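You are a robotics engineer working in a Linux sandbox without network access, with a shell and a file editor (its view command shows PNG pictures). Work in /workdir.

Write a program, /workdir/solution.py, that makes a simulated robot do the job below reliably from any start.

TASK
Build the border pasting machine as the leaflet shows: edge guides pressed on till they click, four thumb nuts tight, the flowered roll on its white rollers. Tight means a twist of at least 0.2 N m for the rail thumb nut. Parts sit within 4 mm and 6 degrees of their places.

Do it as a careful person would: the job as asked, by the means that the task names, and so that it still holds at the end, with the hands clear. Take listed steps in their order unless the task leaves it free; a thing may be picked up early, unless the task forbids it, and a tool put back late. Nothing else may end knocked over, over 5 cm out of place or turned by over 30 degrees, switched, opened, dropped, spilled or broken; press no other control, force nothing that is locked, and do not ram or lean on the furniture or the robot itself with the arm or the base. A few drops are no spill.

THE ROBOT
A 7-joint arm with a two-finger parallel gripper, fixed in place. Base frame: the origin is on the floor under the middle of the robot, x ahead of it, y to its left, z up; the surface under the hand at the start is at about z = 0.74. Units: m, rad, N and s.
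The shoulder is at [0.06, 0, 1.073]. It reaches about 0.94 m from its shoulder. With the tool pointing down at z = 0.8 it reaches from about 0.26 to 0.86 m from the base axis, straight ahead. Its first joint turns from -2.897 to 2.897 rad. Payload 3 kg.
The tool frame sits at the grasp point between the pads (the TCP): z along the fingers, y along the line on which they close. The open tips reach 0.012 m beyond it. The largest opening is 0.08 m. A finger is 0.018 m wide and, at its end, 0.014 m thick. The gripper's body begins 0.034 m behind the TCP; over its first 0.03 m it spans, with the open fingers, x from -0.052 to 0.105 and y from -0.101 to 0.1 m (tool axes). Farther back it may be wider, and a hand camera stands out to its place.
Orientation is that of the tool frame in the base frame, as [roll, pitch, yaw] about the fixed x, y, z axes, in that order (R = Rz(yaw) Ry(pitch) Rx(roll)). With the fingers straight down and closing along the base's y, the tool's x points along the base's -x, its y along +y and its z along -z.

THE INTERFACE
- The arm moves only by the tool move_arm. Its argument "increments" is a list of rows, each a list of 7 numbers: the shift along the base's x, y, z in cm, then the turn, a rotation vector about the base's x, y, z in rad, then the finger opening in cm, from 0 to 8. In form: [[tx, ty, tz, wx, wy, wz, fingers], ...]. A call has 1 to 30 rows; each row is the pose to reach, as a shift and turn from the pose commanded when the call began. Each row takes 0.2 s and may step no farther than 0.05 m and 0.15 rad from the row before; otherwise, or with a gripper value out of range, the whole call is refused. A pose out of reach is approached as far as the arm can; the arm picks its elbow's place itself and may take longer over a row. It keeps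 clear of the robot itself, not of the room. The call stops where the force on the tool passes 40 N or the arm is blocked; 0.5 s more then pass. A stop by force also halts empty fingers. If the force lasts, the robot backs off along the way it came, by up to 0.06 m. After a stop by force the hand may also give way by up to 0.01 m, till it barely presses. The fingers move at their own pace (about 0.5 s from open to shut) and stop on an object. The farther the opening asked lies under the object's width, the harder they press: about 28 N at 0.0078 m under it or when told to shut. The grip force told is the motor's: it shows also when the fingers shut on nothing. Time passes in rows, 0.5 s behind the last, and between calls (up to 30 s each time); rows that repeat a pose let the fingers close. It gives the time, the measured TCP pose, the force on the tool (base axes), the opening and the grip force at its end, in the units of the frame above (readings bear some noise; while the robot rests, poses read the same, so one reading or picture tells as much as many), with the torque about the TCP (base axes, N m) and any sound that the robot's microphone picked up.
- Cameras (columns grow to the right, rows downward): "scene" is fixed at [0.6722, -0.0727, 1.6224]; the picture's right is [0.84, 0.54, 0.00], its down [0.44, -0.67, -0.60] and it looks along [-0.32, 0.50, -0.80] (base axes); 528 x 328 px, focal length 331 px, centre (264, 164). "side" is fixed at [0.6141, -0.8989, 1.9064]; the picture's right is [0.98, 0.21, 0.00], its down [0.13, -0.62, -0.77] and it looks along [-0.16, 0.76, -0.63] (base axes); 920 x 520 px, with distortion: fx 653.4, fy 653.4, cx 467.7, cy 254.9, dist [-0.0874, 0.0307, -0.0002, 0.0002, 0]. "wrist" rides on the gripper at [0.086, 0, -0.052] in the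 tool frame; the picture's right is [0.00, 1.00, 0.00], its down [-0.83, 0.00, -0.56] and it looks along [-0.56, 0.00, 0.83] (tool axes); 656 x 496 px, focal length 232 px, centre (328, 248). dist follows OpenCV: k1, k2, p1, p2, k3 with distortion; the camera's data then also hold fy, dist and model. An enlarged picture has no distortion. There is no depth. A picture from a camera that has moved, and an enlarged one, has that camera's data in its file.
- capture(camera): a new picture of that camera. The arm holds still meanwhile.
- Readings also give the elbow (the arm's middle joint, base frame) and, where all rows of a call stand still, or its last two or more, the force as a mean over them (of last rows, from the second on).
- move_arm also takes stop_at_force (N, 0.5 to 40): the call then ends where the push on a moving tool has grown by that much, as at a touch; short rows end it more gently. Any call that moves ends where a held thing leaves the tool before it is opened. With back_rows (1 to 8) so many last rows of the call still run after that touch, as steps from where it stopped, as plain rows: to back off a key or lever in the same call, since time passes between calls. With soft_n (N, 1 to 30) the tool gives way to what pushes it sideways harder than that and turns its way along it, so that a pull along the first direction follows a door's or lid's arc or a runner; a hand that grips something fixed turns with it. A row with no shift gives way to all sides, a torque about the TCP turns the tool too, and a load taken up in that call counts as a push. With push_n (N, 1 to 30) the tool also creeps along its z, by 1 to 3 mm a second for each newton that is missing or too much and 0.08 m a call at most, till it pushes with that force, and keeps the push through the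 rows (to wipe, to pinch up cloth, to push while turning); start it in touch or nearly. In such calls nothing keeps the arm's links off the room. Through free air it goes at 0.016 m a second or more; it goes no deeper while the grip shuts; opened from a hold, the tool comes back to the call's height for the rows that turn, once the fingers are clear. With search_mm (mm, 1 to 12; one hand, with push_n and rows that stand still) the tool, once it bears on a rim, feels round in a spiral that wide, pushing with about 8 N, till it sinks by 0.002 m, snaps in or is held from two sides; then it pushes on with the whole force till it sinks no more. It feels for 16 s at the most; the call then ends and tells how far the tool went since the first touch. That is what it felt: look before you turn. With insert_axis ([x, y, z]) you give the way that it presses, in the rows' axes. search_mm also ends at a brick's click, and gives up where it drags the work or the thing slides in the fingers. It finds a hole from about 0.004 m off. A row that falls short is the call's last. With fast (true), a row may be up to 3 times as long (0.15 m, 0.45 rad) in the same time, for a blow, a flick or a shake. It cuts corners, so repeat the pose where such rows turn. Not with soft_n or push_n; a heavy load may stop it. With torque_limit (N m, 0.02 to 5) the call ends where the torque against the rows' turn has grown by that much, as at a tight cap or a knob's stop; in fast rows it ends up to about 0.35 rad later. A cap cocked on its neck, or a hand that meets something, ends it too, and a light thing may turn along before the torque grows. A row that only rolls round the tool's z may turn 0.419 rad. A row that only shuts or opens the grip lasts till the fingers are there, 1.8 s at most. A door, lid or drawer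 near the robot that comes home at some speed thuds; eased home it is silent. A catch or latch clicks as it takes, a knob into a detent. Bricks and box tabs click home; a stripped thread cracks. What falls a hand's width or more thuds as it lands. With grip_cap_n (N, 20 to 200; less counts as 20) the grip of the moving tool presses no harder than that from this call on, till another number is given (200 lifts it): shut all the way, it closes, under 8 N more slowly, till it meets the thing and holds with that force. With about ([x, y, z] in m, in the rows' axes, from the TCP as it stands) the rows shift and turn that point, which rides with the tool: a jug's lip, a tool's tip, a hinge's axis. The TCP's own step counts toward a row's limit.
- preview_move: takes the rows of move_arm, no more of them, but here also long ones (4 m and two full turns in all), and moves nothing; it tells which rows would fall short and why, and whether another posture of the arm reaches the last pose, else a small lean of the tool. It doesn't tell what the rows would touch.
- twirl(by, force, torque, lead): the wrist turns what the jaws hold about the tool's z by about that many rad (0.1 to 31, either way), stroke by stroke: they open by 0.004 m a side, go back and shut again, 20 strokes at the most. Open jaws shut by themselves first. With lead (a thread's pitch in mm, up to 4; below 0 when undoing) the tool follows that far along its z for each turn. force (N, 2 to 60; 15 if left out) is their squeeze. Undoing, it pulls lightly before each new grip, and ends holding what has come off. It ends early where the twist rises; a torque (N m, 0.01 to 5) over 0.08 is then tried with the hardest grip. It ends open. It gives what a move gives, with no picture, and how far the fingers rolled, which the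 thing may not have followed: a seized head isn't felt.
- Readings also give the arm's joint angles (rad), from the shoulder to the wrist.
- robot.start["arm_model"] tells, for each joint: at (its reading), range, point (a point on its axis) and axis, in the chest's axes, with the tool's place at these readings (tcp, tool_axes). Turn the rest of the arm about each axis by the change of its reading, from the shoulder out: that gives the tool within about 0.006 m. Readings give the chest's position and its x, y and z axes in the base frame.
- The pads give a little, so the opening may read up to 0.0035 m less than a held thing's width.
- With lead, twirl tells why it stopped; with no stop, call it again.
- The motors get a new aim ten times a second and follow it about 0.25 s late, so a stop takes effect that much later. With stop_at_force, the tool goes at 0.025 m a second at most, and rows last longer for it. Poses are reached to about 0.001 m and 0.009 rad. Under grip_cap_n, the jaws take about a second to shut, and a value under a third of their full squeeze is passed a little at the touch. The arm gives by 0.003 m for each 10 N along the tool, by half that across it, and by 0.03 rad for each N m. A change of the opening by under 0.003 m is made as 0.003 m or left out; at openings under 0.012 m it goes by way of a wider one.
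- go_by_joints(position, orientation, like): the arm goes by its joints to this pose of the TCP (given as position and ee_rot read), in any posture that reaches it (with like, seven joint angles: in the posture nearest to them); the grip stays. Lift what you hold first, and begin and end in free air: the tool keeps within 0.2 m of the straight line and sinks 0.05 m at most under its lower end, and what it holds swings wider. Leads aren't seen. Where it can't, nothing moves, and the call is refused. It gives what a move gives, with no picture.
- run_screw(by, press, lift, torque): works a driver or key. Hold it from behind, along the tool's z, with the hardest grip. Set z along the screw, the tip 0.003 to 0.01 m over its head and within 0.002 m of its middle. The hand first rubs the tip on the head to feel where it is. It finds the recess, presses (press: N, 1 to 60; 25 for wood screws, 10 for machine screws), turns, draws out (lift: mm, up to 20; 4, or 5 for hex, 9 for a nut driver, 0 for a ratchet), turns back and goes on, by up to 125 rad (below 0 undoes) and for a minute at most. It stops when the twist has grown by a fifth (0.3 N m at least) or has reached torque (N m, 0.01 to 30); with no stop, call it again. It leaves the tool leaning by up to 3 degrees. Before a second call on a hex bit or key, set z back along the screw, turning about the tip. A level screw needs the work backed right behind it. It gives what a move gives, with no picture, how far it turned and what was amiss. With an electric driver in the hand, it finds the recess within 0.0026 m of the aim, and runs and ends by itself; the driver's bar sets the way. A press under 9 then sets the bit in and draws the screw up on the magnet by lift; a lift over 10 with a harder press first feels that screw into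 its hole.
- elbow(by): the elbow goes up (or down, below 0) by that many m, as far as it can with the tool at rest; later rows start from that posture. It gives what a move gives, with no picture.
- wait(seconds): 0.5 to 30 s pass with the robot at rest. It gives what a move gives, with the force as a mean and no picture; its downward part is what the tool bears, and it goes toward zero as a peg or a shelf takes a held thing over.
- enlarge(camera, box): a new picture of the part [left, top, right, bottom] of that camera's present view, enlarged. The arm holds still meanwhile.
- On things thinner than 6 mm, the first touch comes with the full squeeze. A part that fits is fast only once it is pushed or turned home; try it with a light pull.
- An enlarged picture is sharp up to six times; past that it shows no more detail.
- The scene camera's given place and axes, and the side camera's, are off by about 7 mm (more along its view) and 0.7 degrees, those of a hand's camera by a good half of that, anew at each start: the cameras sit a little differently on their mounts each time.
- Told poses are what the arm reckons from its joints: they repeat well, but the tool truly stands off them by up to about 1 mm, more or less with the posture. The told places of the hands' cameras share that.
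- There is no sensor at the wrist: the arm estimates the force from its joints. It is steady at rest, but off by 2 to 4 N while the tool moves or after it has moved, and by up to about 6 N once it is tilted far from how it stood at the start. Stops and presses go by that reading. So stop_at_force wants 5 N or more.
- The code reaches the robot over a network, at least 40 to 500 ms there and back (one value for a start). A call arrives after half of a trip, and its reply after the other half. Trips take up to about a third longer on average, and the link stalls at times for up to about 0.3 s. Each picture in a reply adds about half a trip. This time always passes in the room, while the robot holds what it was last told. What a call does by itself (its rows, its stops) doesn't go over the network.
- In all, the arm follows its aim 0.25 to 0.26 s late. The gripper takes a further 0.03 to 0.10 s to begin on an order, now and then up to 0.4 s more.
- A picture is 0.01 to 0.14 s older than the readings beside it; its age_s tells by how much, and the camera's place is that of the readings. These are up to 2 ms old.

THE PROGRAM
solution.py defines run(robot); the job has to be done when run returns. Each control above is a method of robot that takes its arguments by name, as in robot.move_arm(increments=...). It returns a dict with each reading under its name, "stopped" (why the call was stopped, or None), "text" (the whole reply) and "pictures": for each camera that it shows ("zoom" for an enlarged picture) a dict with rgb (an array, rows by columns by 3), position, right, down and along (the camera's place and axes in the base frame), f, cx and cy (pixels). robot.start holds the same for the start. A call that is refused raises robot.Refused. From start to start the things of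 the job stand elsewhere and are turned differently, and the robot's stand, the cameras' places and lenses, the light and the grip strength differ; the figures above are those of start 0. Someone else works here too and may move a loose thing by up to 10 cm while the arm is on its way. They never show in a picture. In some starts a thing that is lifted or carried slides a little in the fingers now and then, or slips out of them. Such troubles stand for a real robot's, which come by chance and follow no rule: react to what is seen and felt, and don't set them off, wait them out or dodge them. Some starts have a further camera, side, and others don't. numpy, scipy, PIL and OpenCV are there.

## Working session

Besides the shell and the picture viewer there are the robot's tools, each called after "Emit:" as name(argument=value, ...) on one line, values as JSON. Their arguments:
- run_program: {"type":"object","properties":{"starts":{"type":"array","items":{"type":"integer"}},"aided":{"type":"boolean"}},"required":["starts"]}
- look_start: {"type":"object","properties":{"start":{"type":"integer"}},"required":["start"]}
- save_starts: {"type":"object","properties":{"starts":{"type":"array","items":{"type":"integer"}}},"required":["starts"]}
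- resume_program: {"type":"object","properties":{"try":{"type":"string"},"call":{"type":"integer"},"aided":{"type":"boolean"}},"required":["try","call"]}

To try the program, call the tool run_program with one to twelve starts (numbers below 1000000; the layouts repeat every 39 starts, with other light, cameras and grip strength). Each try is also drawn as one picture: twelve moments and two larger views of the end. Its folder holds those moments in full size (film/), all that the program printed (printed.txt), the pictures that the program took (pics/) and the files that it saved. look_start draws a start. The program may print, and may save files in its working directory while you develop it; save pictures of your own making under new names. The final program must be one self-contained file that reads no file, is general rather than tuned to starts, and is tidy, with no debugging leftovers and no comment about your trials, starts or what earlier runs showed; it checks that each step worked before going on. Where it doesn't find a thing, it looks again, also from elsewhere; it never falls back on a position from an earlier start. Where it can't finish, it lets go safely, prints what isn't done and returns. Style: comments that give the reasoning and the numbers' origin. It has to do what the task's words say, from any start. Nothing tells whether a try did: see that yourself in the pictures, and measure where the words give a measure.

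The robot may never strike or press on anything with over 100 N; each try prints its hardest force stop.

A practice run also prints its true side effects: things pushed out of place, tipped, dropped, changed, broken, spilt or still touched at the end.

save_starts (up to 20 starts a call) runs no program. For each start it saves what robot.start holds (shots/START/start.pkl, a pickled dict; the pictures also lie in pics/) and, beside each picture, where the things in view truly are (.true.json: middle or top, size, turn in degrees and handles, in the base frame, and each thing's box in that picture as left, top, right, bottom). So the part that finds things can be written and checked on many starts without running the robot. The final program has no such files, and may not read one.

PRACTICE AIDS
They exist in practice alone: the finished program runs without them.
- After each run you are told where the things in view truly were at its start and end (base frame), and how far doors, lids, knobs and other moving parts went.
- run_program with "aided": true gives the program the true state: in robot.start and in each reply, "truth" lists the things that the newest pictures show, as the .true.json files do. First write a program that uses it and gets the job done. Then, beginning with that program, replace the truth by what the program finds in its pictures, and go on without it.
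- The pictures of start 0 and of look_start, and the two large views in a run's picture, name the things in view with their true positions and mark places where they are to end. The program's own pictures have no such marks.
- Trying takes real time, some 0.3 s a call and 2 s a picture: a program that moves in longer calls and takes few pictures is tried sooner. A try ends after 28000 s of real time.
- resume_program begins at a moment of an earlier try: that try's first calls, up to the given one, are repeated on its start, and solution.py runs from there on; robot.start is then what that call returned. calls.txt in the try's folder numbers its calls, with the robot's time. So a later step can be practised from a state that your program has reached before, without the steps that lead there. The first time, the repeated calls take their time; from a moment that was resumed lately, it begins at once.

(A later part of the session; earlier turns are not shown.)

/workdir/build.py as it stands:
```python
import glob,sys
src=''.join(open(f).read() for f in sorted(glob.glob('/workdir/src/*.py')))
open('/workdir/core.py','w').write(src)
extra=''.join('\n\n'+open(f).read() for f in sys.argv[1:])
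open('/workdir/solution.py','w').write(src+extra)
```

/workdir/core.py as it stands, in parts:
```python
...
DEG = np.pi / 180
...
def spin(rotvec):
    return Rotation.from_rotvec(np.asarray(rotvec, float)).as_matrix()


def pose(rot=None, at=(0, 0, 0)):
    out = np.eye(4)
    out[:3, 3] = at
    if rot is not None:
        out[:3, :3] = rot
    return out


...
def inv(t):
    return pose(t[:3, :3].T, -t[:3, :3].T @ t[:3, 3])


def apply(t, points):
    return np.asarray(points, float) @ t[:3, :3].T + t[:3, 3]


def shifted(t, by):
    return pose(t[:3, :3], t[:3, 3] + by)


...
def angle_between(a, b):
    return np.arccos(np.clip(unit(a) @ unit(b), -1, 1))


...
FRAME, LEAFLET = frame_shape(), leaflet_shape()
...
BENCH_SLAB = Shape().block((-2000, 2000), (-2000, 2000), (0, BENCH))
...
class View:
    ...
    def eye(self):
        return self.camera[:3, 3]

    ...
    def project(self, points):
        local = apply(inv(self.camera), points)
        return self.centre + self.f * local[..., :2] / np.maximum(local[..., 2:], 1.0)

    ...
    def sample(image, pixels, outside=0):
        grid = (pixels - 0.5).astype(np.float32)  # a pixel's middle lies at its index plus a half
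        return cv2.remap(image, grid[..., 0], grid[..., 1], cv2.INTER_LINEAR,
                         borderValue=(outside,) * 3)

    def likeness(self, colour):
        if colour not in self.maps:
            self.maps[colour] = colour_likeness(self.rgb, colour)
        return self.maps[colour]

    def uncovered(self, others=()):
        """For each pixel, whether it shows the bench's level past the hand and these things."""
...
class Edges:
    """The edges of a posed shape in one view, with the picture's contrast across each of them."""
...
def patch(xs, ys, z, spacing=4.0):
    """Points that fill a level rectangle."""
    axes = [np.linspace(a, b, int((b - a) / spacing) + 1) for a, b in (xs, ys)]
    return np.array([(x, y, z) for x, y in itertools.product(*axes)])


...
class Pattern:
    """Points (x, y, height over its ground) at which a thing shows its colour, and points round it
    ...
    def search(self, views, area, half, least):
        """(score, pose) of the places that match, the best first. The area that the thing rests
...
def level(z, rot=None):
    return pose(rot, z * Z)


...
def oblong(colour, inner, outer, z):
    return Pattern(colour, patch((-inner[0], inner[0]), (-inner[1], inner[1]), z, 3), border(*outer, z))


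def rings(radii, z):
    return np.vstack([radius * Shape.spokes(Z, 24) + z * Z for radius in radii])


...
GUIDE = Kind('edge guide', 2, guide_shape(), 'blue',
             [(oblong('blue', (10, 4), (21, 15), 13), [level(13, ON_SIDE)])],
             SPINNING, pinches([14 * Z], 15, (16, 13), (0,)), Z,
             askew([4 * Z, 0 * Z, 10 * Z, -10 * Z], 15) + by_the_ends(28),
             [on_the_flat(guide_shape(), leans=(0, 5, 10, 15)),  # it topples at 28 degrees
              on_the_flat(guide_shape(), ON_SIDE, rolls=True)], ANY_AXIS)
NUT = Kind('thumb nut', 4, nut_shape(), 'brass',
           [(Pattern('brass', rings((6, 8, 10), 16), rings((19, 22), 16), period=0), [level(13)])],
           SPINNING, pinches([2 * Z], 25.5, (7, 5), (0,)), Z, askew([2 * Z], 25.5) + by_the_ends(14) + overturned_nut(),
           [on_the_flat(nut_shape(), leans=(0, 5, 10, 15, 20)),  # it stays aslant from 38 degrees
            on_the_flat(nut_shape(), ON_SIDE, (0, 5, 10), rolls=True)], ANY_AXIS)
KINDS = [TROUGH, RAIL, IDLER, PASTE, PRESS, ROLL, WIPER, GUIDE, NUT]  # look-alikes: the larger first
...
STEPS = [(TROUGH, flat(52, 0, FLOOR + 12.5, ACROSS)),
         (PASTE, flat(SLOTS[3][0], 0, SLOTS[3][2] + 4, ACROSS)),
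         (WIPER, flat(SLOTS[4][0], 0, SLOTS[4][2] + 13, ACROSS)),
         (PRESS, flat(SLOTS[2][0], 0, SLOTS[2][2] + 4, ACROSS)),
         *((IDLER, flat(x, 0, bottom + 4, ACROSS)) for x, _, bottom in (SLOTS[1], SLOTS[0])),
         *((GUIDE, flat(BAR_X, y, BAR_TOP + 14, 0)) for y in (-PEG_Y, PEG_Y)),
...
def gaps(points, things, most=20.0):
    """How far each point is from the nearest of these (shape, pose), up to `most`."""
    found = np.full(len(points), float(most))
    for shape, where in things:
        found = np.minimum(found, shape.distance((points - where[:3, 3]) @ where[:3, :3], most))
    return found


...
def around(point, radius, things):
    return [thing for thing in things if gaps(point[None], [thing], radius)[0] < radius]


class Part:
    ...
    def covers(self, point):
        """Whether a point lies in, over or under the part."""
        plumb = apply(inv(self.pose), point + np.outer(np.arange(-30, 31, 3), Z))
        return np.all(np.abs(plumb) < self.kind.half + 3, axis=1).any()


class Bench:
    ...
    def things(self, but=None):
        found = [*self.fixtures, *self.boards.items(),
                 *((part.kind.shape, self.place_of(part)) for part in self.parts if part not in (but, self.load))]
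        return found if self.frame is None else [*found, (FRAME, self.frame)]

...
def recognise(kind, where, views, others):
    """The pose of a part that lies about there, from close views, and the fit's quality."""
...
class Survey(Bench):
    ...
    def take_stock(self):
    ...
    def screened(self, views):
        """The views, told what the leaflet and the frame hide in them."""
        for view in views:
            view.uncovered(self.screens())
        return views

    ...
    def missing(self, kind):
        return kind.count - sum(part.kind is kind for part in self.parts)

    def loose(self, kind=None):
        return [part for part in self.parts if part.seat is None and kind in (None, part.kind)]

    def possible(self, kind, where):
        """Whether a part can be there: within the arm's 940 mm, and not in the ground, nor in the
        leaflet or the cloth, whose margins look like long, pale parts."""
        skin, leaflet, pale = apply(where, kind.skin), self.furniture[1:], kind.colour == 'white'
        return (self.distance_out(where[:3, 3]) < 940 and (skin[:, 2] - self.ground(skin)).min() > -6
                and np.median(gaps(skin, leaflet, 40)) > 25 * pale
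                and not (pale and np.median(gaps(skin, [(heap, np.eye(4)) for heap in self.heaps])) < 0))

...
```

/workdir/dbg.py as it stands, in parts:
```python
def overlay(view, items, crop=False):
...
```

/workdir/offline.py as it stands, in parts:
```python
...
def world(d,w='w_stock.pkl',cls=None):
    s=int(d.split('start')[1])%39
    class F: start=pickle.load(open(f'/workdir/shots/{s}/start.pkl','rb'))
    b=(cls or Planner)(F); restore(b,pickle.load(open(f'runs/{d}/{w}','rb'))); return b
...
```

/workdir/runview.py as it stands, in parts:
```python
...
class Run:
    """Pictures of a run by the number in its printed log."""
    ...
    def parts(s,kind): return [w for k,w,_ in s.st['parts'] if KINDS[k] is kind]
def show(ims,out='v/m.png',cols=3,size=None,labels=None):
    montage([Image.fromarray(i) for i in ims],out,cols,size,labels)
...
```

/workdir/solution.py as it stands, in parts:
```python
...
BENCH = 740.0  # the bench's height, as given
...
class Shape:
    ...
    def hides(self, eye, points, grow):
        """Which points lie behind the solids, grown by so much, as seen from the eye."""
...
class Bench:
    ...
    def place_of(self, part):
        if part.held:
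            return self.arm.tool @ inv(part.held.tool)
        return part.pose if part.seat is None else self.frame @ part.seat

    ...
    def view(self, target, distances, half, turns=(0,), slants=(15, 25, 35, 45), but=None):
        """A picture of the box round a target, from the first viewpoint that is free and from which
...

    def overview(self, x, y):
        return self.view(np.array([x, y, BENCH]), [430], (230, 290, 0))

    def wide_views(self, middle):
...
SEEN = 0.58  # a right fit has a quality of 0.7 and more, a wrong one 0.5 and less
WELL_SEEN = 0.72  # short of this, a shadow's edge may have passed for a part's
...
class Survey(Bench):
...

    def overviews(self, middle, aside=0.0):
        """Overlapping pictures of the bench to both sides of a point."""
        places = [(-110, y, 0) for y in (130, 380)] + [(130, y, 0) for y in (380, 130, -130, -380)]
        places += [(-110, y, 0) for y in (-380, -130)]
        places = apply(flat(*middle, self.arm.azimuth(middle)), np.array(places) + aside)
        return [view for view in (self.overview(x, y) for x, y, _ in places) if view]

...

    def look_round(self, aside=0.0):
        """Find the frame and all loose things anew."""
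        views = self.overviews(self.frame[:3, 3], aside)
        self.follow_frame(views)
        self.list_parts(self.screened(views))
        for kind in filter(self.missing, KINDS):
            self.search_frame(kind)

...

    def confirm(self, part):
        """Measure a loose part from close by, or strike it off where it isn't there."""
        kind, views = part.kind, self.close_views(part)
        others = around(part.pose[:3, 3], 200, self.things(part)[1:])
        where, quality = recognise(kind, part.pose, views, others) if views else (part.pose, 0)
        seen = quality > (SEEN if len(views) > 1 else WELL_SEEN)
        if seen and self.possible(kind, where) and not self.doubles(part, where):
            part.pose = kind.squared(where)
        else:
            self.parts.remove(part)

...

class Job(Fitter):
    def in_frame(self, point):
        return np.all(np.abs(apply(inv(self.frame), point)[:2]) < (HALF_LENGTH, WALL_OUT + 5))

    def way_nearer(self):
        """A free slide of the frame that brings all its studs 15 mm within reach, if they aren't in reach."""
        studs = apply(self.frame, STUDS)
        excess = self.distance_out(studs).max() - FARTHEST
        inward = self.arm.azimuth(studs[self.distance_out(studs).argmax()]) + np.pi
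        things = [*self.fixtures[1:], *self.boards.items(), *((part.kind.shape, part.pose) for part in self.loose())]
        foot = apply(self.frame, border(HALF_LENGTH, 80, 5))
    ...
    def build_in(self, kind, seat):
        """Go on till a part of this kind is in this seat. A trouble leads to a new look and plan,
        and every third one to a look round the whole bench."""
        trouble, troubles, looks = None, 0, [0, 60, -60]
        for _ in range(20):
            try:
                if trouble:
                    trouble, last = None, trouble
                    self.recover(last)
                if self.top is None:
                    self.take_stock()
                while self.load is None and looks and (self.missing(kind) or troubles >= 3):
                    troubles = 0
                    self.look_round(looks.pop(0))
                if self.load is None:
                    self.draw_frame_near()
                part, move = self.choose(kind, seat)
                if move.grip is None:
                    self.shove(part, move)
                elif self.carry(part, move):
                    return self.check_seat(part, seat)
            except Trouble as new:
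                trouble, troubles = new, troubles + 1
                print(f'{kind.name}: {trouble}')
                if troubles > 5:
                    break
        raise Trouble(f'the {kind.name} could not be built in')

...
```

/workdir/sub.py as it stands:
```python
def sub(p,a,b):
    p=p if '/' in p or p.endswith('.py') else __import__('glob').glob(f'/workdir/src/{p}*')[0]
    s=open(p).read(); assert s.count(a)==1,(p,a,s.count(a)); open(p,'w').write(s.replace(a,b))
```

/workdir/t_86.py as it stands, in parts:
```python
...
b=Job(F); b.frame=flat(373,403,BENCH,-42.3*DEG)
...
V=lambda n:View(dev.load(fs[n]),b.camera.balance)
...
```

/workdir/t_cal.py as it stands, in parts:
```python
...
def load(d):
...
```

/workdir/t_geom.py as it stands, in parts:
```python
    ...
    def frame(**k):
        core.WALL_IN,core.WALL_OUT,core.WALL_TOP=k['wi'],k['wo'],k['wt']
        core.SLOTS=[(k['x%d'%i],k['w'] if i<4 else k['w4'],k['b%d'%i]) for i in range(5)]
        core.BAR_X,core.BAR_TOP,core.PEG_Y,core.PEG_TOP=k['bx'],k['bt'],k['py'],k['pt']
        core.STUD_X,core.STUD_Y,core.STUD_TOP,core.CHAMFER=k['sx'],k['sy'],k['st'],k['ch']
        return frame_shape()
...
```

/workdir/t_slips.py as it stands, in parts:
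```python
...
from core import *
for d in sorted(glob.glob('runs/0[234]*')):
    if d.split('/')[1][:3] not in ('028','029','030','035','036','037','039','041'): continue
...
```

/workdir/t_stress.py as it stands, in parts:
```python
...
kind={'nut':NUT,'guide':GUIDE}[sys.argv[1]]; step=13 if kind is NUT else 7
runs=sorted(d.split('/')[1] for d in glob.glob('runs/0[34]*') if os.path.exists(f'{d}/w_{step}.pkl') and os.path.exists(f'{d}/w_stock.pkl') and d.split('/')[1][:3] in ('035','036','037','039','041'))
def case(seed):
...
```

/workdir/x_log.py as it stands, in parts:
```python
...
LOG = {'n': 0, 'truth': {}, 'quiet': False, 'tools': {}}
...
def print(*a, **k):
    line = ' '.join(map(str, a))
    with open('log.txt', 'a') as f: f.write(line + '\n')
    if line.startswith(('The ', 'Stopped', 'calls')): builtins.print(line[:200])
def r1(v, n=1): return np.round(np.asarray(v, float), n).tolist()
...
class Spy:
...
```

View /workdir/v/m.png

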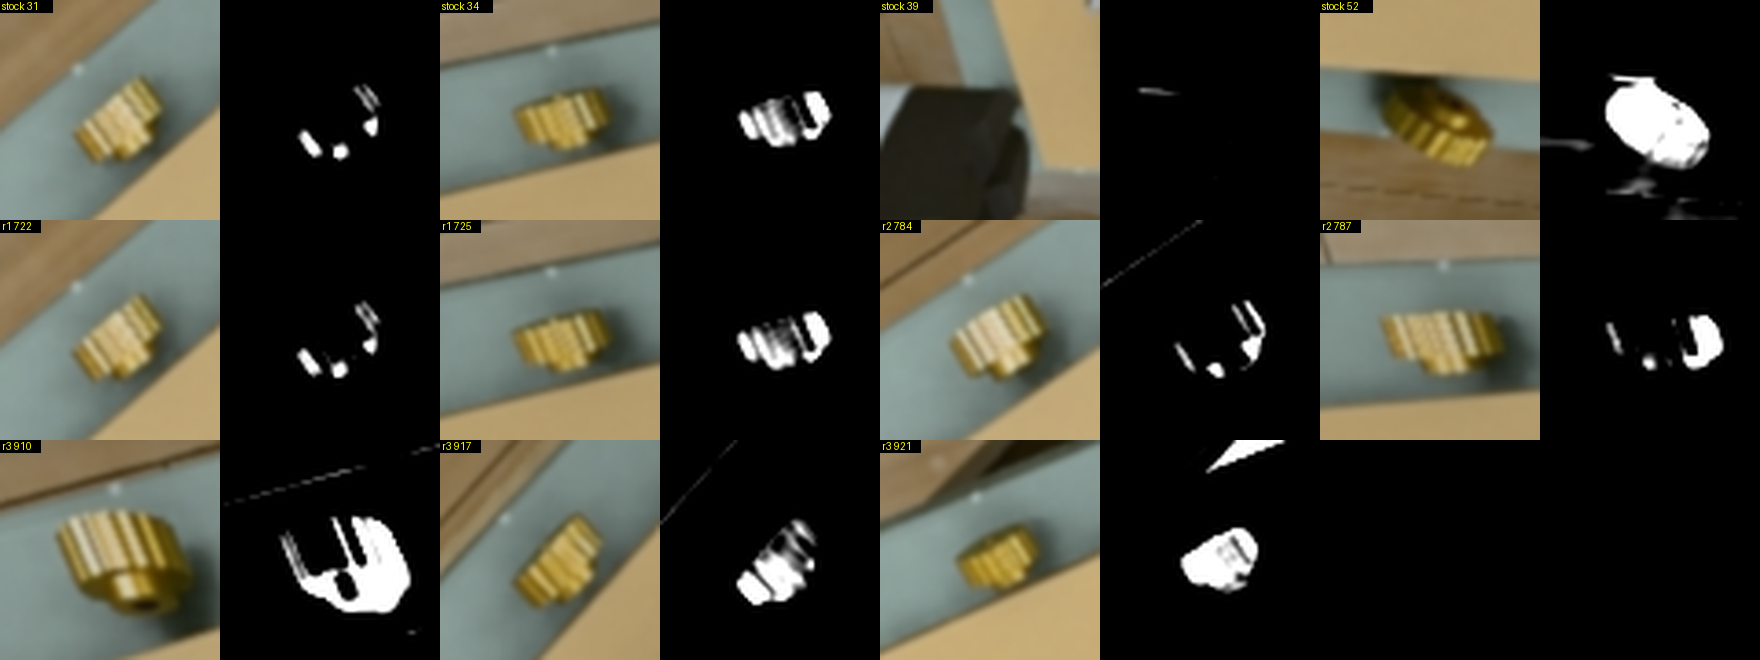

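```bash
cd /workdir; cat > t_86b.py <<'E'
exec(open('t_86.py').read().split('nut=np.array')[0])
b.furniture=[(BENCH_SLAB,np.eye(4))]
for k,s in STEPS[:10]:
    p=Part(k,b.frame@s); p.seat=s; b.parts.append(p)
ims=[];labs=[]
for pair in [(759,762),(753,756),(924,927),(849,852),(868,871),(881,885),(888,891),(728,731)]:
    views=[V(n) for n in pair]
    c=dev.tri([(dict(position=v.eye,right=v.camera[:3,0],down=v.camera[:3,1],along=v.camera[:3,2],cx=v.centre[0],cy=v.centre[1],f=v.f),*(v.size/2)) for v in views])
    others=around(c,200,b.things()[1:])
    w,q=recognise(NUT,pose(None,c),views,others)
    sk=apply(w,NUT.skin); inner=apply(w,NUT.skin*0.7)
    col=[float(v.sample(v.likeness('brass'),v.project(inner)[None]).mean()) for v in views]
    print(pair,apply(inv(b.frame),c).round(),apply(inv(b.frame),w[:3,3]).round(),'q %.2f'%q,'overlap %.1f'%gaps(sk,b.things()[1:]).min(),np.round(col,2),[Edges(v,NUT.shape,'brass',w,1.0,others).count for v in views],[Edges(v,NUT.shape,'brass',w,1.0,()).count for v in views])
    ims+=[overlay(v,[(NUT.shape,w,others)]) for v in views]; labs+=list(pair)
show(ims,cols=6,size=(320,242),labels=labs)
E
timeout 500 python -u t_86b.py
```

```text
[0.9382533  1.         1.09867365]
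(759, 762) [100.  64.  10.] [103.  67.  13.] q 0.40 overlap -4.9 [0.54 0.02] [36, 53] [289, 288]
(753, 756) [-393.   16.   15.] [-397.   26.   14.] q 0.45 overlap 20.0 [0.98 1.  ] [135, 170] [135, 170]
(924, 927) [ 355. -169.    2.] [ 356. -163.   14.] q 0.83 overlap 20.0 [0.84 0.94] [197, 194] [197, 194]
(849, 852) [ 71. -54.  65.] [ 71. -49.  54.] q 0.40 overlap -9.7 [0.   0.09] [40, 38] [177, 177]
(868, 871) [77. 55.  5.] [98. 43.  8.] q 0.69 overlap -4.9 [0.13 0.  ] [51, 42] [177, 207]
(881, 885) [97. 38.  8.] [104.  36.  17.] q 0.42 overlap -4.8 [0.95 0.  ] [126, 97] [181, 119]
(888, 891) [ 91. -51.   4.] [ 87. -61.  47.] q 0.47 overlap -3.8 [0. 0.] [51, 41] [154, 148]
(728, 731) [ 178. -139.    8.] [ 178. -137.   16.] q 0.74 overlap 20.0 [0.92 0.96] [200, 201] [200, 201]
```

```bash
cd /workdir; cat > t_nuts.py <<'E'
"""scores of true nuts and of false places for candidate patterns, over recorded stock views"""
from offline import *
import os,sys
ends=np.vstack([patch((x,x+3),(-3,3),z,3) for x,z in ((-12,16),(9,16))])
pats={'rings':NUT.sights[0][0],'tan':oblong('tan',(10,3),(21,16),20),'brass':oblong('brass',(11,3),(21,16),20)}
runs=sorted(d.split('/')[1] for d in glob.glob('runs/0[234]*') if os.path.exists(f'{d}/w_stock.pkl') and os.path.exists(f'{d}/tools.pkl') and d.split('/')[1][:3] in ('027','028','029','030','035','036','037','039','041'))
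for d in runs[int(sys.argv[1])::2]:
    try: R=Run(d); b=world(d,cls=Job)
    except Exception as e: print(d,'skip',e); continue
    nuts=[p.pose for p in b.loose(NUT)]
    ns=sorted(R.files)[:13]; views=b.screened([R(n) for n in ns]); out=[]
    res={k:[(s,w) for s,w in p.search(views,b.top[0],b.top[1]+10,0.15) if b.possible(NUT,w@level(13))] for k,p in pats.items()}
    for w in nuts:
        tilt=angle_between(w[:3,2],Z)/DEG; sc=[max([s for s,pl in res[k] if np.linalg.norm((pl-w)[:2,3])<14],default=0) for k in pats]
        if tilt>10 or sc[0]<0.5: out.append('t%.0f z%.0f %s'%(tilt,w[2,3],np.round(sc,2)))
    false={k:[round(float(s),2) for s,pl in res[k] if min(np.linalg.norm((pl-w)[:2,3]) for w in nuts)>20 and not any(p.covers(pl[:3,3]+13*Z) for p in b.loose())][:4] for k in pats}
    print(d,len(nuts),out,false,flush=True)
E
(timeout 550 python -u t_nuts.py 0 > a.txt 2>&1 &) ; timeout 550 python -u t_nuts.py 1 > b.txt 2>&1; sleep 5; sort a.txt b.txt
```

```text
                                                      ~~~^^^^^^^^^^^^^^^^^^^^^^^^^^^^^^^^^^^^^^^^^^^^
    false={k:[round(float(s),2) for s,pl in res[k] if min(np.linalg.norm((pl-w)[:2,3]) for w in nuts)>20 and not any(p.covers(pl[:3,3]+13*Z) for p in b.loose())][:4] for k in pats}
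  File "/workdir/t_nuts.py", line 16, in <module>
027_start40 4 ['t44 z751 [0.82 0.57 0.77]'] {'rings': [0.27, 0.26, 0.2, 0.18], 'tan': [0.76, 0.71, 0.7, 0.7], 'brass': [0.39, 0.33, 0.3, 0.29]}
027_start41 4 [] {'rings': [0.5, 0.48, 0.43, 0.43], 'tan': [0.78, 0.71, 0.7, 0.7], 'brass': [0.61, 0.6, 0.59, 0.57]}
027_start42 4 ['t90 z753 [0.81 0.64 0.85]'] {'rings': [0.3, 0.29, 0.28, 0.28], 'tan': [0.78, 0.73, 0.71, 0.71], 'brass': [0.5, 0.44, 0.4, 0.38]}
027_start46 4 [] {'rings': [0.33, 0.26, 0.26, 0.21], 'tan': [0.8, 0.71, 0.71, 0.71], 'brass': [0.42, 0.4, 0.38, 0.34]}
027_start48 4 ['t0 z747 [0.49 0.6  0.48]'] {'rings': [0.22, 0.2], 'tan': [0.77, 0.72, 0.72, 0.71], 'brass': [0.46, 0.33, 0.3, 0.28]}
027_start53 4 [] {'rings': [0.45, 0.42, 0.37, 0.35], 'tan': [0.78, 0.71, 0.71, 0.71], 'brass': [0.53, 0.52, 0.47, 0.46]}
028_start47 4 ['t90 z754 [0.49 0.61 0.61]'] {'rings': [0.46, 0.39, 0.33, 0.33], 'tan': [0.78, 0.72, 0.71, 0.71], 'brass': [0.55, 0.52, 0.48, 0.47]}
028_start49 4 ['t44 z752 [0.83 0.54 0.8 ]'] {'rings': [0.44, 0.43, 0.4, 0.38], 'tan': [0.78, 0.72, 0.72, 0.72], 'brass': [0.55, 0.54, 0.54, 0.52]}
028_start52 4 ['t40 z751 [0.85 0.48 0.82]'] {'rings': [0.51, 0.47, 0.46, 0.42], 'tan': [0.74, 0.72, 0.69, 0.69], 'brass': [0.64, 0.56, 0.56, 0.55]}
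028_start56 4 [] {'rings': [], 'tan': [0.86, 0.7, 0.7, 0.69], 'brass': [0.17, 0.17, 0.15]}
028_start64 4 ['t16 z748 [0.8  0.63 0.75]', 't90 z753 [0.81 0.69 0.88]'] {'rings': [0.48, 0.45, 0.42, 0.39], 'tan': [0.77, 0.72, 0.71, 0.71], 'brass': [0.6, 0.57, 0.55, 0.53]}
028_start73 4 [] {'rings': [0.34, 0.32, 0.27, 0.26], 'tan': [0.77, 0.73, 0.72, 0.71], 'brass': [0.43, 0.43, 0.42, 0.41]}
029_start103 4 ['t16 z747 [0.63 0.49 0.61]', 't90 z753 [0.68 0.6  0.7 ]'] {'rings': [0.38, 0.33, 0.31, 0.29], 'tan': [0.78, 0.72, 0.71, 0.71], 'brass': [0.48, 0.45, 0.43, 0.42]}
029_start57 4 ['t15 z748 [0.88 0.74 0.83]'] {'rings': [0.36, 0.36, 0.32, 0.3], 'tan': [0.77, 0.72, 0.71, 0.71], 'brass': [0.57, 0.46, 0.44, 0.43]}
029_start63 4 [] {'rings': [0.59, 0.45, 0.42, 0.42], 'tan': [0.74, 0.73, 0.73, 0.73], 'brass': [0.76, 0.63, 0.57, 0.57]}
029_start71 4 ['t46 z751 [0.83 0.66 0.79]'] {'rings': [0.41, 0.35, 0.34, 0.31], 'tan': [0.76, 0.72, 0.72, 0.71], 'brass': [0.54, 0.51, 0.49, 0.43]}
029_start75 4 ['t47 z751 [0.93 0.62 0.92]'] {'rings': [0.34, 0.34, 0.33, 0.29], 'tan': [0.93, 0.86, 0.78, 0.76], 'brass': [0.62, 0.53, 0.47, 0.45]}
029_start77 4 [] {'rings': [0.37, 0.36, 0.35, 0.32], 'tan': [0.82, 0.72, 0.72, 0.72], 'brass': [0.49, 0.49, 0.46, 0.46]}
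030_start116 4 [] {'rings': [0.38, 0.33, 0.32, 0.31], 'tan': [0.81, 0.72, 0.72, 0.72], 'brass': [0.51, 0.5, 0.49, 0.45]}
030_start142 4 ['t15 z748 [0.8  0.63 0.74]', 't90 z753 [0.85 0.67 0.9 ]'] {'rings': [0.47, 0.46, 0.43, 0.42], 'tan': [0.8, 0.71, 0.71, 0.71], 'brass': [0.61, 0.58, 0.57, 0.56]}
030_start55 4 ['t29 z749 [0.89 0.58 0.83]', 't48 z752 [0.88 0.66 0.91]'] {'rings': [0.3, 0.3, 0.29, 0.27], 'tan': [0.88, 0.77, 0.71, 0.71], 'brass': [0.46, 0.45, 0.44, 0.39]}
030_start59 4 [] {'rings': [0.24, 0.19, 0.18, 0.16], 'tan': [0.75, 0.73, 0.67, 0.67], 'brass': [0.38, 0.31, 0.28, 0.26]}
030_start62 4 ['t44 z751 [0.85 0.53 0.82]', 't44 z751 [0.7  0.48 0.69]'] {'rings': [0.45, 0.44, 0.43, 0.42], 'tan': [0.77, 0.73, 0.72, 0.72], 'brass': [0.62, 0.56, 0.56, 0.54]}
035_start153 4 ['t46 z751 [0.81 0.59 0.81]'] {'rings': [0.22, 0.22, 0.21, 0.2], 'tan': [0.75, 0.69, 0.68, 0.68], 'brass': [0.47, 0.33, 0.31, 0.27]}
035_start79 4 ['t44 z751 [0.76 0.56 0.73]'] {'rings': [0.34, 0.33, 0.27, 0.27], 'tan': [0.77, 0.71, 0.71, 0.71], 'brass': [0.48, 0.45, 0.42, 0.42]}
035_start90 4 ['t47 z752 [0.9  0.63 0.91]', 't42 z751 [0.84 0.59 0.79]'] {'rings': [0.44, 0.43, 0.38, 0.38], 'tan': [0.8, 0.71, 0.71, 0.7], 'brass': [0.54, 0.54, 0.53, 0.52]}
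Traceback (most recent call last):
ValueError: min() iterable argument is empty
```

```bash
cd /workdir; python - <<'E'
import json,glob
for s in range(39):
    f=sorted(glob.glob(f'shots/{s}/**/*.true.json',recursive=True)); zs=set()
    for g in f:
        t=json.load(open(g)); t=t if isinstance(t,list) else t.get('things',t)
        for x in t:
            if 'nut' in x['name']: zs.add(tuple(round(v*1000) for v in x['centre']))
    odd=[z for z in zs if z[2] not in (755,747)]
    if odd: print(s,odd,end='; ')
E
cat > t_86c.py <<'E'
exec(open('t_86.py').read().split('nut=np.array')[0])
from offline import world
nut=np.array([525,42,753.]); o=world('028_start47',cls=Job); b.top=o.top
pats={'rings':NUT.sights[0][0],
 'tanring':Pattern('tan',rings((2,4,6),20),rings((16,19),20),period=0),
 'tanring2':Pattern('tan',rings((3,6),18),rings((15,18,21),10),period=0),
 'brass_small':Pattern('brass',rings((3,6,9),18),rings((19,22),16),period=0)}
for name,group in [('stock',ns[:13]),('r1',[n for n in ns if 703<=n<=725]),('r2',[n for n in ns if 765<=n<=787]),('r3',[n for n in ns if 897<=n<=921])]:
    views=[V(n) for n in group]
    for v in views: v.uncovered([(FRAME,b.frame)])
    for k,p in pats.items():
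        found=p.search(views,b.top[0],b.top[1]+10,0.1)
        print(name,k,' '.join(('*%.2f*' if np.linalg.norm(w[:2,3]-nut[:2])<14 else '%.2f')%s for s,w in found[:22]))
E
timeout 400 python -u t_86c.py
```

```text
1 [(604, 200, 751)]; 3 [(604, 407, 753)]; 5 [(572, 75, 751)]; 6 [(624, 64, 749)]; 8 [(525, 42, 753)]; 10 [(629, 124, 751)]; 12 [(471, 112, 751), (564, 46, 751)]; 13 [(556, 452, 750)]; 16 [(481, 29, 749), (583, 349, 751)]; 18 [(421, 307, 749)]; 21 [(567, 123, 749)]; 23 [(381, 185, 751), (459, 281, 751)]; 25 [(567, 94, 749), (675, 350, 753)]; 27 [(496, -1, 753)]; 28 [(589, 31, 751)]; 29 [(707, 310, 751)]; 30 [(353, 162, 751)]; 32 [(435, 258, 751)]; 36 [(337, 194, 751)]; 37 [(329, 187, 750)]; [0.9382533  1.         1.09867365]
stock rings 0.84 0.76 0.63 0.59 0.55 0.49 0.40 0.39 0.38 0.38 0.37 0.36 0.35 0.32 0.32 0.31 0.31 0.31 0.29 0.29 *0.28* 0.28
stock tanring 0.82 0.71 0.71 0.69 0.63 0.61 0.60 0.55 0.54 0.52 *0.52* 0.51 0.51 0.50 0.48 0.48 0.47 0.47 0.47 0.47 0.47 0.47
stock tanring2 0.79 0.70 0.65 0.63 0.63 0.60 0.58 0.56 *0.54* 0.53 0.52 0.52 0.52 0.52 0.51 0.50 0.48 0.47 0.47 0.47 0.46 0.46
stock brass_small 0.88 0.76 0.66 0.55 0.53 0.51 0.48 0.46 0.43 0.43 0.41 0.41 0.40 0.40 0.39 0.39 0.39 0.36 0.35 0.35 0.32 0.32
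r1 rings 0.96 0.82 0.76 0.60 0.58 0.54 0.50 0.50 0.39 0.34 0.31 0.28 0.26 0.25 0.24 0.24 0.24 0.23 0.23 0.23 0.22 0.21
r1 tanring 0.83 0.72 0.70 0.69 *0.67* 0.67 0.64 0.62 0.62 0.62 0.61 0.60 0.59 0.59 0.58 0.58 0.57 0.56 0.52 0.51 0.50 0.49
r1 tanring2 0.88 *0.72* 0.69 0.65 0.64 0.63 0.63 0.60 0.59 0.58 0.57 0.56 0.55 0.55 0.55 0.54 0.53 0.52 0.52 0.52 0.52 0.52
r1 brass_small 0.93 0.81 0.79 0.73 0.69 0.66 0.58 0.52 0.44 0.39 0.39 0.33 0.33 0.31 0.30 0.30 0.29 0.29 0.27 0.26 0.25 0.24
r2 rings 0.85 0.76 0.54 0.52 0.50 0.49 0.48 0.42 0.41 0.40 0.39 0.37 0.34 0.33 0.30 0.29 0.27 0.27 0.27 0.27 0.23 0.20
r2 tanring 0.90 0.61 0.59 *0.58* 0.57 0.55 0.53 0.53 0.53 0.52 0.52 0.52 0.51 0.51 0.51 0.51 0.50 0.49 0.49 0.48 0.48 0.48
r2 tanring2 0.90 0.65 0.63 0.59 *0.57* 0.56 0.54 0.54 0.53 0.53 0.52 0.52 0.52 0.52 0.52 0.52 0.52 0.51 0.51 0.51 0.51 0.51
r2 brass_small 0.90 0.76 0.63 0.60 0.59 0.56 0.56 0.55 0.54 0.52 0.42 0.42 0.39 0.38 0.37 0.35 0.31 0.28 0.28 0.25 0.25 0.25
r3 rings 0.96 0.73 0.63 0.61 0.61 *0.51* 0.41 0.33 0.32 0.32 0.30 0.29 0.28 0.28 0.28 0.27 0.25 0.25 0.23 0.23 0.23 0.23
r3 tanring 0.85 0.82 0.77 0.74 0.70 0.68 0.65 *0.65* 0.64 0.64 0.61 0.60 0.60 0.59 0.56 0.55 0.54 0.51 0.50 0.48 0.47 0.47
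r3 tanring2 0.86 0.76 0.73 *0.71* 0.70 0.70 0.68 0.68 0.65 0.65 0.61 0.59 0.58 0.58 0.55 0.54 0.54 0.52 0.52 0.51 0.49 0.47
r3 brass_small 0.93 0.74 0.71 0.67 0.63 *0.58* 0.47 0.46 0.40 0.37 0.37 0.34 0.33 0.33 0.32 0.32 0.32 0.31 0.30 0.30 0.29 0.29
```

```bash
cd /workdir; cat > t_colshare.py <<'E'
from offline import *
import os,sys,json
runs=sorted(d.split('/')[1] for d in glob.glob('runs/0[234]*') if os.path.exists(f'{d}/w_stock.pkl') and os.path.exists(f'{d}/tools.pkl') and d.split('/')[1][:3] in ('027','028','030','035','036','037','039','041'))
rows=[]
for d in runs[int(sys.argv[1])::2]:
    R=Run(d); st=R.st; ns=[n for n in sorted(R.files) if n<=st['n']][13:]
    eyes={n:(pose(Rotation.from_euler('xyz',R.tools[n][1]).as_matrix(),np.array(R.tools[n][0])*1000)@st['seat']) for n in ns}
    for kind in (NUT,GUIDE):
        for w in R.parts(kind):
            def aimed(n):
                T=pose(Rotation.from_euler('xyz',R.tools[n][1]).as_matrix(),np.array(R.tools[n][0])*1000); ray=T[:3,:3]@spin(Y*-22*DEG)@Z; o=w[:3,3]-eyes[n][:3,3]
                return np.linalg.norm(np.cross(o,ray))
            near=[n for n in sorted(ns,key=aimed)[:2] if aimed(n)<16]
            if len(near)<2: continue
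            col=[float(v.sample(v.likeness(kind.colour),v.project(apply(w,0.7*kind.skin))[None]).mean()) for v in map(R,near)]
            rows.append((round(np.mean(col),2),round(min(col),2),kind.name,d))
print(len(rows),sorted(rows)[:8])
E
(timeout 500 python -u t_colshare.py 0 > a.txt 2>&1 &) ; timeout 500 python -u t_colshare.py 1 > b.txt 2>&1; sleep 8; cat a.txt b.txt
```

```text
144 [(np.float64(0.15), 0.06, 'thumb nut', '037_start76'), (np.float64(0.58), 0.17, 'thumb nut', '030_start62'), (np.float64(0.8), 0.64, 'thumb nut', '036_start66'), (np.float64(0.8), 0.68, 'thumb nut', '039_start87'), (np.float64(0.82), 0.64, 'thumb nut', '030_start62'), (np.float64(0.83), 0.65, 'edge guide', '036_start61'), (np.float64(0.88), 0.83, 'thumb nut', '037_start69'), (np.float64(0.9), 0.8, 'thumb nut', '028_start64')]
132 [(np.float64(0.62), 0.24, 'thumb nut', '036_start60'), (np.float64(0.82), 0.67, 'thumb nut', '035_start153'), (np.float64(0.82), 0.7, 'thumb nut', '036_start67'), (np.float64(0.9), 0.83, 'thumb nut', '030_start59'), (np.float64(0.91), 0.9, 'thumb nut', '035_start93'), (np.float64(0.91), 0.91, 'thumb nut', '035_start93'), (np.float64(0.92), 0.89, 'thumb nut', '030_start59'), (np.float64(0.92), 0.92, 'thumb nut', '035_start93')]
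```

```bash
cd /workdir; cat > t_86d.py <<'E'
exec(open('t_86.py').read().split('nut=np.array')[0])
b.furniture=[(BENCH_SLAB,np.eye(4))]
for k,s in STEPS[:10]:
    p=Part(k,b.frame@s); p.seat=s; b.parts.append(p)
rng=np.random.default_rng(0)
for pair in [(759,762),(849,852),(868,871),(881,885),(888,891)]:
    views=[V(n) for n in pair]
    c=dev.tri([(dict(position=v.eye,right=v.camera[:3,0],down=v.camera[:3,1],along=v.camera[:3,2],cx=v.centre[0],cy=v.centre[1],f=v.f),*(v.size/2)) for v in views])
    others=around(c,200,b.things()[1:])
    for t in range(8):
        w,q=recognise(NUT,pose(None,c+rng.normal(size=3)*2),views,others)
        g=gaps(apply(w,NUT.skin),b.things()[1:])
        seen=sum(Edges(v,NUT.shape,'brass',w,1.0,others).count for v in views)/sum(Edges(v,NUT.shape,'brass',w,1.0,()).count for v in views)
        if q>0.45: print(pair,apply(inv(b.frame),w[:3,3]).round(),'q %.2f'%q,'share<-1.5 %.2f  <0 %.2f min %.1f seen %.2f'%((g<-1.5).mean(),(g<0).mean(),g.min(),seen))
# true seats
for i,(k,s) in enumerate(STEPS):
    th=[(FRAME,b.frame)]+[(kk.shape,b.frame@ss) for kk,ss in STEPS[:i]]
    out=[]
    for off in [(0,0,0),(2,0,-1),(0,2,-2),(0,0,6)]:
        g=gaps(apply(shifted(b.frame@s,off),k.skin),th); out.append('%.2f'%(g<-1.5).mean())
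    print(k.name,out)
E
timeout 500 python -u t_86d.py
```

```text
[0.9382533  1.         1.09867365]
(759, 762) [97. 66.  9.] q 0.45 share<-1.5 0.47  <0 0.74 min -5.0 seen 0.04
(759, 762) [90. 68. 15.] q 0.54 share<-1.5 0.41  <0 0.72 min -5.0 seen 0.07
(849, 852) [ 76. -40.  34.] q 0.67 share<-1.5 0.18  <0 0.25 min -7.2 seen 0.08
(849, 852) [ 76. -54.  58.] q 0.48 share<-1.5 0.13  <0 0.26 min -3.7 seen 0.29
(849, 852) [ 80. -45.  44.] q 0.63 share<-1.5 0.09  <0 0.19 min -4.4 seen 0.16
(849, 852) [ 69. -54.  62.] q 0.57 share<-1.5 0.19  <0 0.31 min -6.5 seen 0.33
(849, 852) [ 74. -50.  62.] q 0.60 share<-1.5 0.10  <0 0.23 min -3.8 seen 0.55
(868, 871) [98. 44.  8.] q 0.72 share<-1.5 0.27  <0 0.55 min -4.9 seen 0.23
(868, 871) [89. 48.  6.] q 0.51 share<-1.5 0.23  <0 0.50 min -5.0 seen 0.25
(868, 871) [89. 44.  6.] q 0.52 share<-1.5 0.26  <0 0.50 min -5.0 seen 0.26
(868, 871) [98. 43.  6.] q 0.60 share<-1.5 0.24  <0 0.55 min -4.9 seen 0.16
(868, 871) [89. 47.  6.] q 0.51 share<-1.5 0.23  <0 0.50 min -4.7 seen 0.26
(868, 871) [98. 43.  8.] q 0.70 share<-1.5 0.26  <0 0.56 min -4.9 seen 0.25
(868, 871) [98. 46.  8.] q 0.69 share<-1.5 0.26  <0 0.54 min -4.8 seen 0.25
(888, 891) [ 88. -60.  29.] q 0.48 share<-1.5 0.09  <0 0.32 min -2.3 seen 0.42
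(888, 891) [ 91. -60.  39.] q 0.50 share<-1.5 0.13  <0 0.21 min -3.0 seen 0.47
(888, 891) [ 87. -59.  23.] q 0.47 share<-1.5 0.04  <0 0.45 min -1.8 seen 0.32
(888, 891) [ 91. -61.  39.] q 0.51 share<-1.5 0.13  <0 0.18 min -3.0 seen 0.47
(888, 891) [ 91. -60.  35.] q 0.49 share<-1.5 0.12  <0 0.25 min -2.6 seen 0.47
(888, 891) [ 91. -61.  39.] q 0.51 share<-1.5 0.13  <0 0.16 min -3.0 seen 0.38
trough ['0.00', '0.00', '0.31', '0.00']
paste roller ['0.00', '0.00', '0.00', '0.00']
wiper ['0.00', '0.00', '0.00', '0.00']
press roller ['0.00', '0.00', '0.00', '0.00']
white roller ['0.00', '0.00', '0.01', '0.00']
white roller ['0.00', '0.00', '0.01', '0.00']
edge guide ['0.00', '0.00', '0.14', '0.00']
edge guide ['0.00', '0.00', '0.14', '0.00']
rail ['0.00', '0.00', '0.12', '0.00']
rail ['0.00', '0.00', '0.12', '0.00']
thumb nut ['0.00', '0.02', '0.10', '0.00']
thumb nut ['0.00', '0.02', '0.10', '0.00']
thumb nut ['0.00', '0.02', '0.10', '0.00']
thumb nut ['0.00', '0.02', '0.10', '0.00']
flowered roll ['0.00', '0.00', '0.00', '0.00']
```

```bash
cd /workdir; cp -r src src_bak13; cp solution.py sol_043.py; cat > e11.py <<'E'
from sub import sub
sub('40',"""    def overview(self, x, y):
        return self.view(np.array([x, y, BENCH]), [430], (230, 290, 0))
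""","""    def overview(self, x, y, turn=0):
        return self.view(np.array([x, y, BENCH]), [430], (230, 290, 0), {turn: None, 0: None})
""".replace("{turn: None, 0: None}","(turn, 0)"))
sub('45',"""    def overviews(self, middle, aside=0.0):
""","""    def overviews(self, middle, aside=0.0, turn=0):
""")
sub('45',"""(self.overview(x, y) for x, y, _ in places)""","""(self.overview(x, y, turn) for x, y, _ in places)""")
sub('45',"""    def look_round(self, aside=0.0):
        \"\"\"Find the frame and all loose things anew.\"\"\"
        views = self.overviews(self.frame[:3, 3], aside)
""","""    def look_round(self, aside, turn):
        \"\"\"Find the frame and all loose things anew.\"\"\"
        views = self.overviews(self.frame[:3, 3], aside, turn)
""")
sub('45',"""    def confirm(self, part):
""","""    def exposed(self, kind, where, views):
        \"\"\"Whether the machine leaves a fair share of a part in sight; a few edges can fit by chance.\"\"\"
        machine = [(part.kind.shape, self.place_of(part)) for part in self.parts if part.seat is not None]
        hidden = [[shape.hides(apply(inv(at), view.eye), apply(inv(at) @ where, kind.skin), 0) for view in views]
                  for shape, at in [(FRAME, self.frame), *machine]]
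        return np.any(hidden, axis=0).mean() < 0.6

    def confirm(self, part):
""")
sub('45',"""        seen = quality > (SEEN if len(views) > 1 else WELL_SEEN)
""","""        seen = quality > (SEEN if len(views) > 1 else WELL_SEEN) and self.exposed(kind, where, views)
""")
sub('70',"""None, 0, [0, 60, -60]""","""None, 0, list(LOOKS)""")
sub('70',"""self.look_round(looks.pop(0))""","""self.look_round(*looks.pop(0))""")
sub('70',"""

class Job(Fitter):""","""# Each look round the bench is shifted (mm) or turned (degrees) from the others: a glint can wash
# out a metal part's colour, but only within some 10 degrees of one direction.
LOOKS = [(0, 0), (-60, 0), (0, 75), (60, -75)]


class Job(Fitter):""")
E
python e11.py; python build.py; grep -n "LOOKS" -B4 -A3 solution.py | head -50
cat > t_86e.py <<'E'
exec(open('t_86.py').read().split('nut=np.array')[0])
from offline import world
b.furniture=[(BENCH_SLAB,np.eye(4))]
for k,s in STEPS[:10]:
    p=Part(k,b.frame@s); p.seat=s; b.parts.append(p)
def share(b,kind,where,views):
    machine=[(p.kind.shape,b.place_of(p)) for p in b.parts if p.seat is not None]
    return np.any([[sh.hides(apply(inv(at),v.eye),apply(inv(at)@where,kind.skin),0) for v in views] for sh,at in [(FRAME,b.frame),*machine]],axis=0).mean()
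rng=np.random.default_rng(0)
for pair in [(759,762),(849,852),(868,871),(888,891)]:
    views=[V(n) for n in pair]
    c=dev.tri([(dict(position=v.eye,right=v.camera[:3,0],down=v.camera[:3,1],along=v.camera[:3,2],cx=v.centre[0],cy=v.centre[1],f=v.f),*(v.size/2)) for v in views])
    others=around(c,200,b.things()[1:])
    for t in range(8):
        w,q=recognise(NUT,pose(None,c+rng.normal(size=3)*2),views,others)
        if q>0.53: print(pair,'q %.2f hidden %.2f'%(q,share(b,NUT,w,views)),b.exposed(NUT,w,views))
for d in ['041_start43','039_start128','037_start70']:
    R=Run(d); out=[]
    for i,(k,s) in enumerate(STEPS[:-1]):
        o=world(d,f'w_{i+1}.pkl',Job); n=pickle.load(open(f'runs/{d}/w_{i+1}.pkl','rb'))['n']
        views=[R(m) for m in sorted(R.files) if m<=n][-2:] if 0 else [R(m) for m in [m for m in sorted(R.files) if m<=n][-2:]]
        for p in o.parts:
            if p.seat is not None and np.allclose(p.seat,s): p.seat=None
        out.append('%s %.2f'%(k.name[:5],share(o,k,o.frame@s,views)))
    print(d,out)
E
timeout 500 python -u t_86e.py
```

```text
2194-FARTHEST = 790.0           # from the shoulder; pointing straight down, the tool reaches 800
2195-DARINGS = (0.0, 0.8, 1.6)  # a plan is sought with room to spare first, and last with fingertips that may graze
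2196-# Each look round the bench is shifted (mm) or turned (degrees) from the others: a glint can wash
2197-# out a metal part's colour, but only within some 10 degrees of one direction.
2198:LOOKS = [(0, 0), (-60, 0), (0, 75), (60, -75)]
2199-
2200-
2201-class Job(Fitter):
--
2325-
2326-    def build_in(self, kind, seat):
2327-        """Go on till a part of this kind is in this seat. A trouble leads to a new look and plan,
2328-        and every third one to a look round the whole bench."""
2329:        trouble, troubles, looks = None, 0, list(LOOKS)
2330-        for _ in range(20):
2331-            try:
2332-                if trouble:
[0.9382533  1.         1.09867365]
(759, 762) q 0.54 hidden 0.91 False
(849, 852) q 0.67 hidden 0.90 False
(849, 852) q 0.63 hidden 0.81 False
(849, 852) q 0.57 hidden 0.68 False
(849, 852) q 0.60 hidden 0.69 False
(868, 871) q 0.72 hidden 0.87 False
(868, 871) q 0.60 hidden 0.90 False
(868, 871) q 0.70 hidden 0.87 False
(868, 871) q 0.69 hidden 0.86 False
041_start43 ['troug 0.16', 'paste 0.04', 'wiper 0.18', 'press 0.03', 'white 0.07', 'white 0.08', 'edge  0.12', 'edge  0.07', 'rail 0.04', 'rail 0.04', 'thumb 0.07', 'thumb 0.07', 'thumb 0.07', 'thumb 0.07']
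039_start128 ['troug 0.08', 'paste 0.02', 'wiper 0.16', 'press 0.01', 'white 0.04', 'white 0.04', 'edge  0.07', 'edge  0.12', 'rail 0.04', 'rail 0.15', 'thumb 0.07', 'thumb 0.07', 'thumb 0.07', 'thumb 0.07']
037_start70 ['troug 0.19', 'paste 0.05', 'wiper 0.19', 'press 0.03', 'white 0.07', 'white 0.08', 'edge  0.19', 'edge  0.03', 'rail 0.04', 'rail 0.04', 'thumb 0.07', 'thumb 0.08', 'thumb 0.07', 'thumb 0.18']
```

```bash
cd /workdir; cat > x_looks.py <<'E'
def run(robot):
    spy = Spy(robot); spy.Refused = robot.Refused; job = Job(spy); job.take_stock()
    def say(name): builtins.print(name, 'missing', {k.name: job.missing(k) for k in KINDS if job.missing(k)}, 'nuts', [r1(p.pose[:3, 3], 0) for p in job.loose(NUT)], 'frame', r1(job.frame[:3, 3]), 'heaps', len(job.heaps), 'boards', len(job.boards), 'call', LOG['n'])
    say('stock')
    overviews = job.overviews
    def spy_over(*a):
        v = overviews(*a); builtins.print(len(v), 'views'); return v
    job.overviews = spy_over
    for look in LOOKS[2:]:
        job.look_round(*look); say(str(look))
E
python build.py x_log.py x_looks.py
```

```text
(no output)
```

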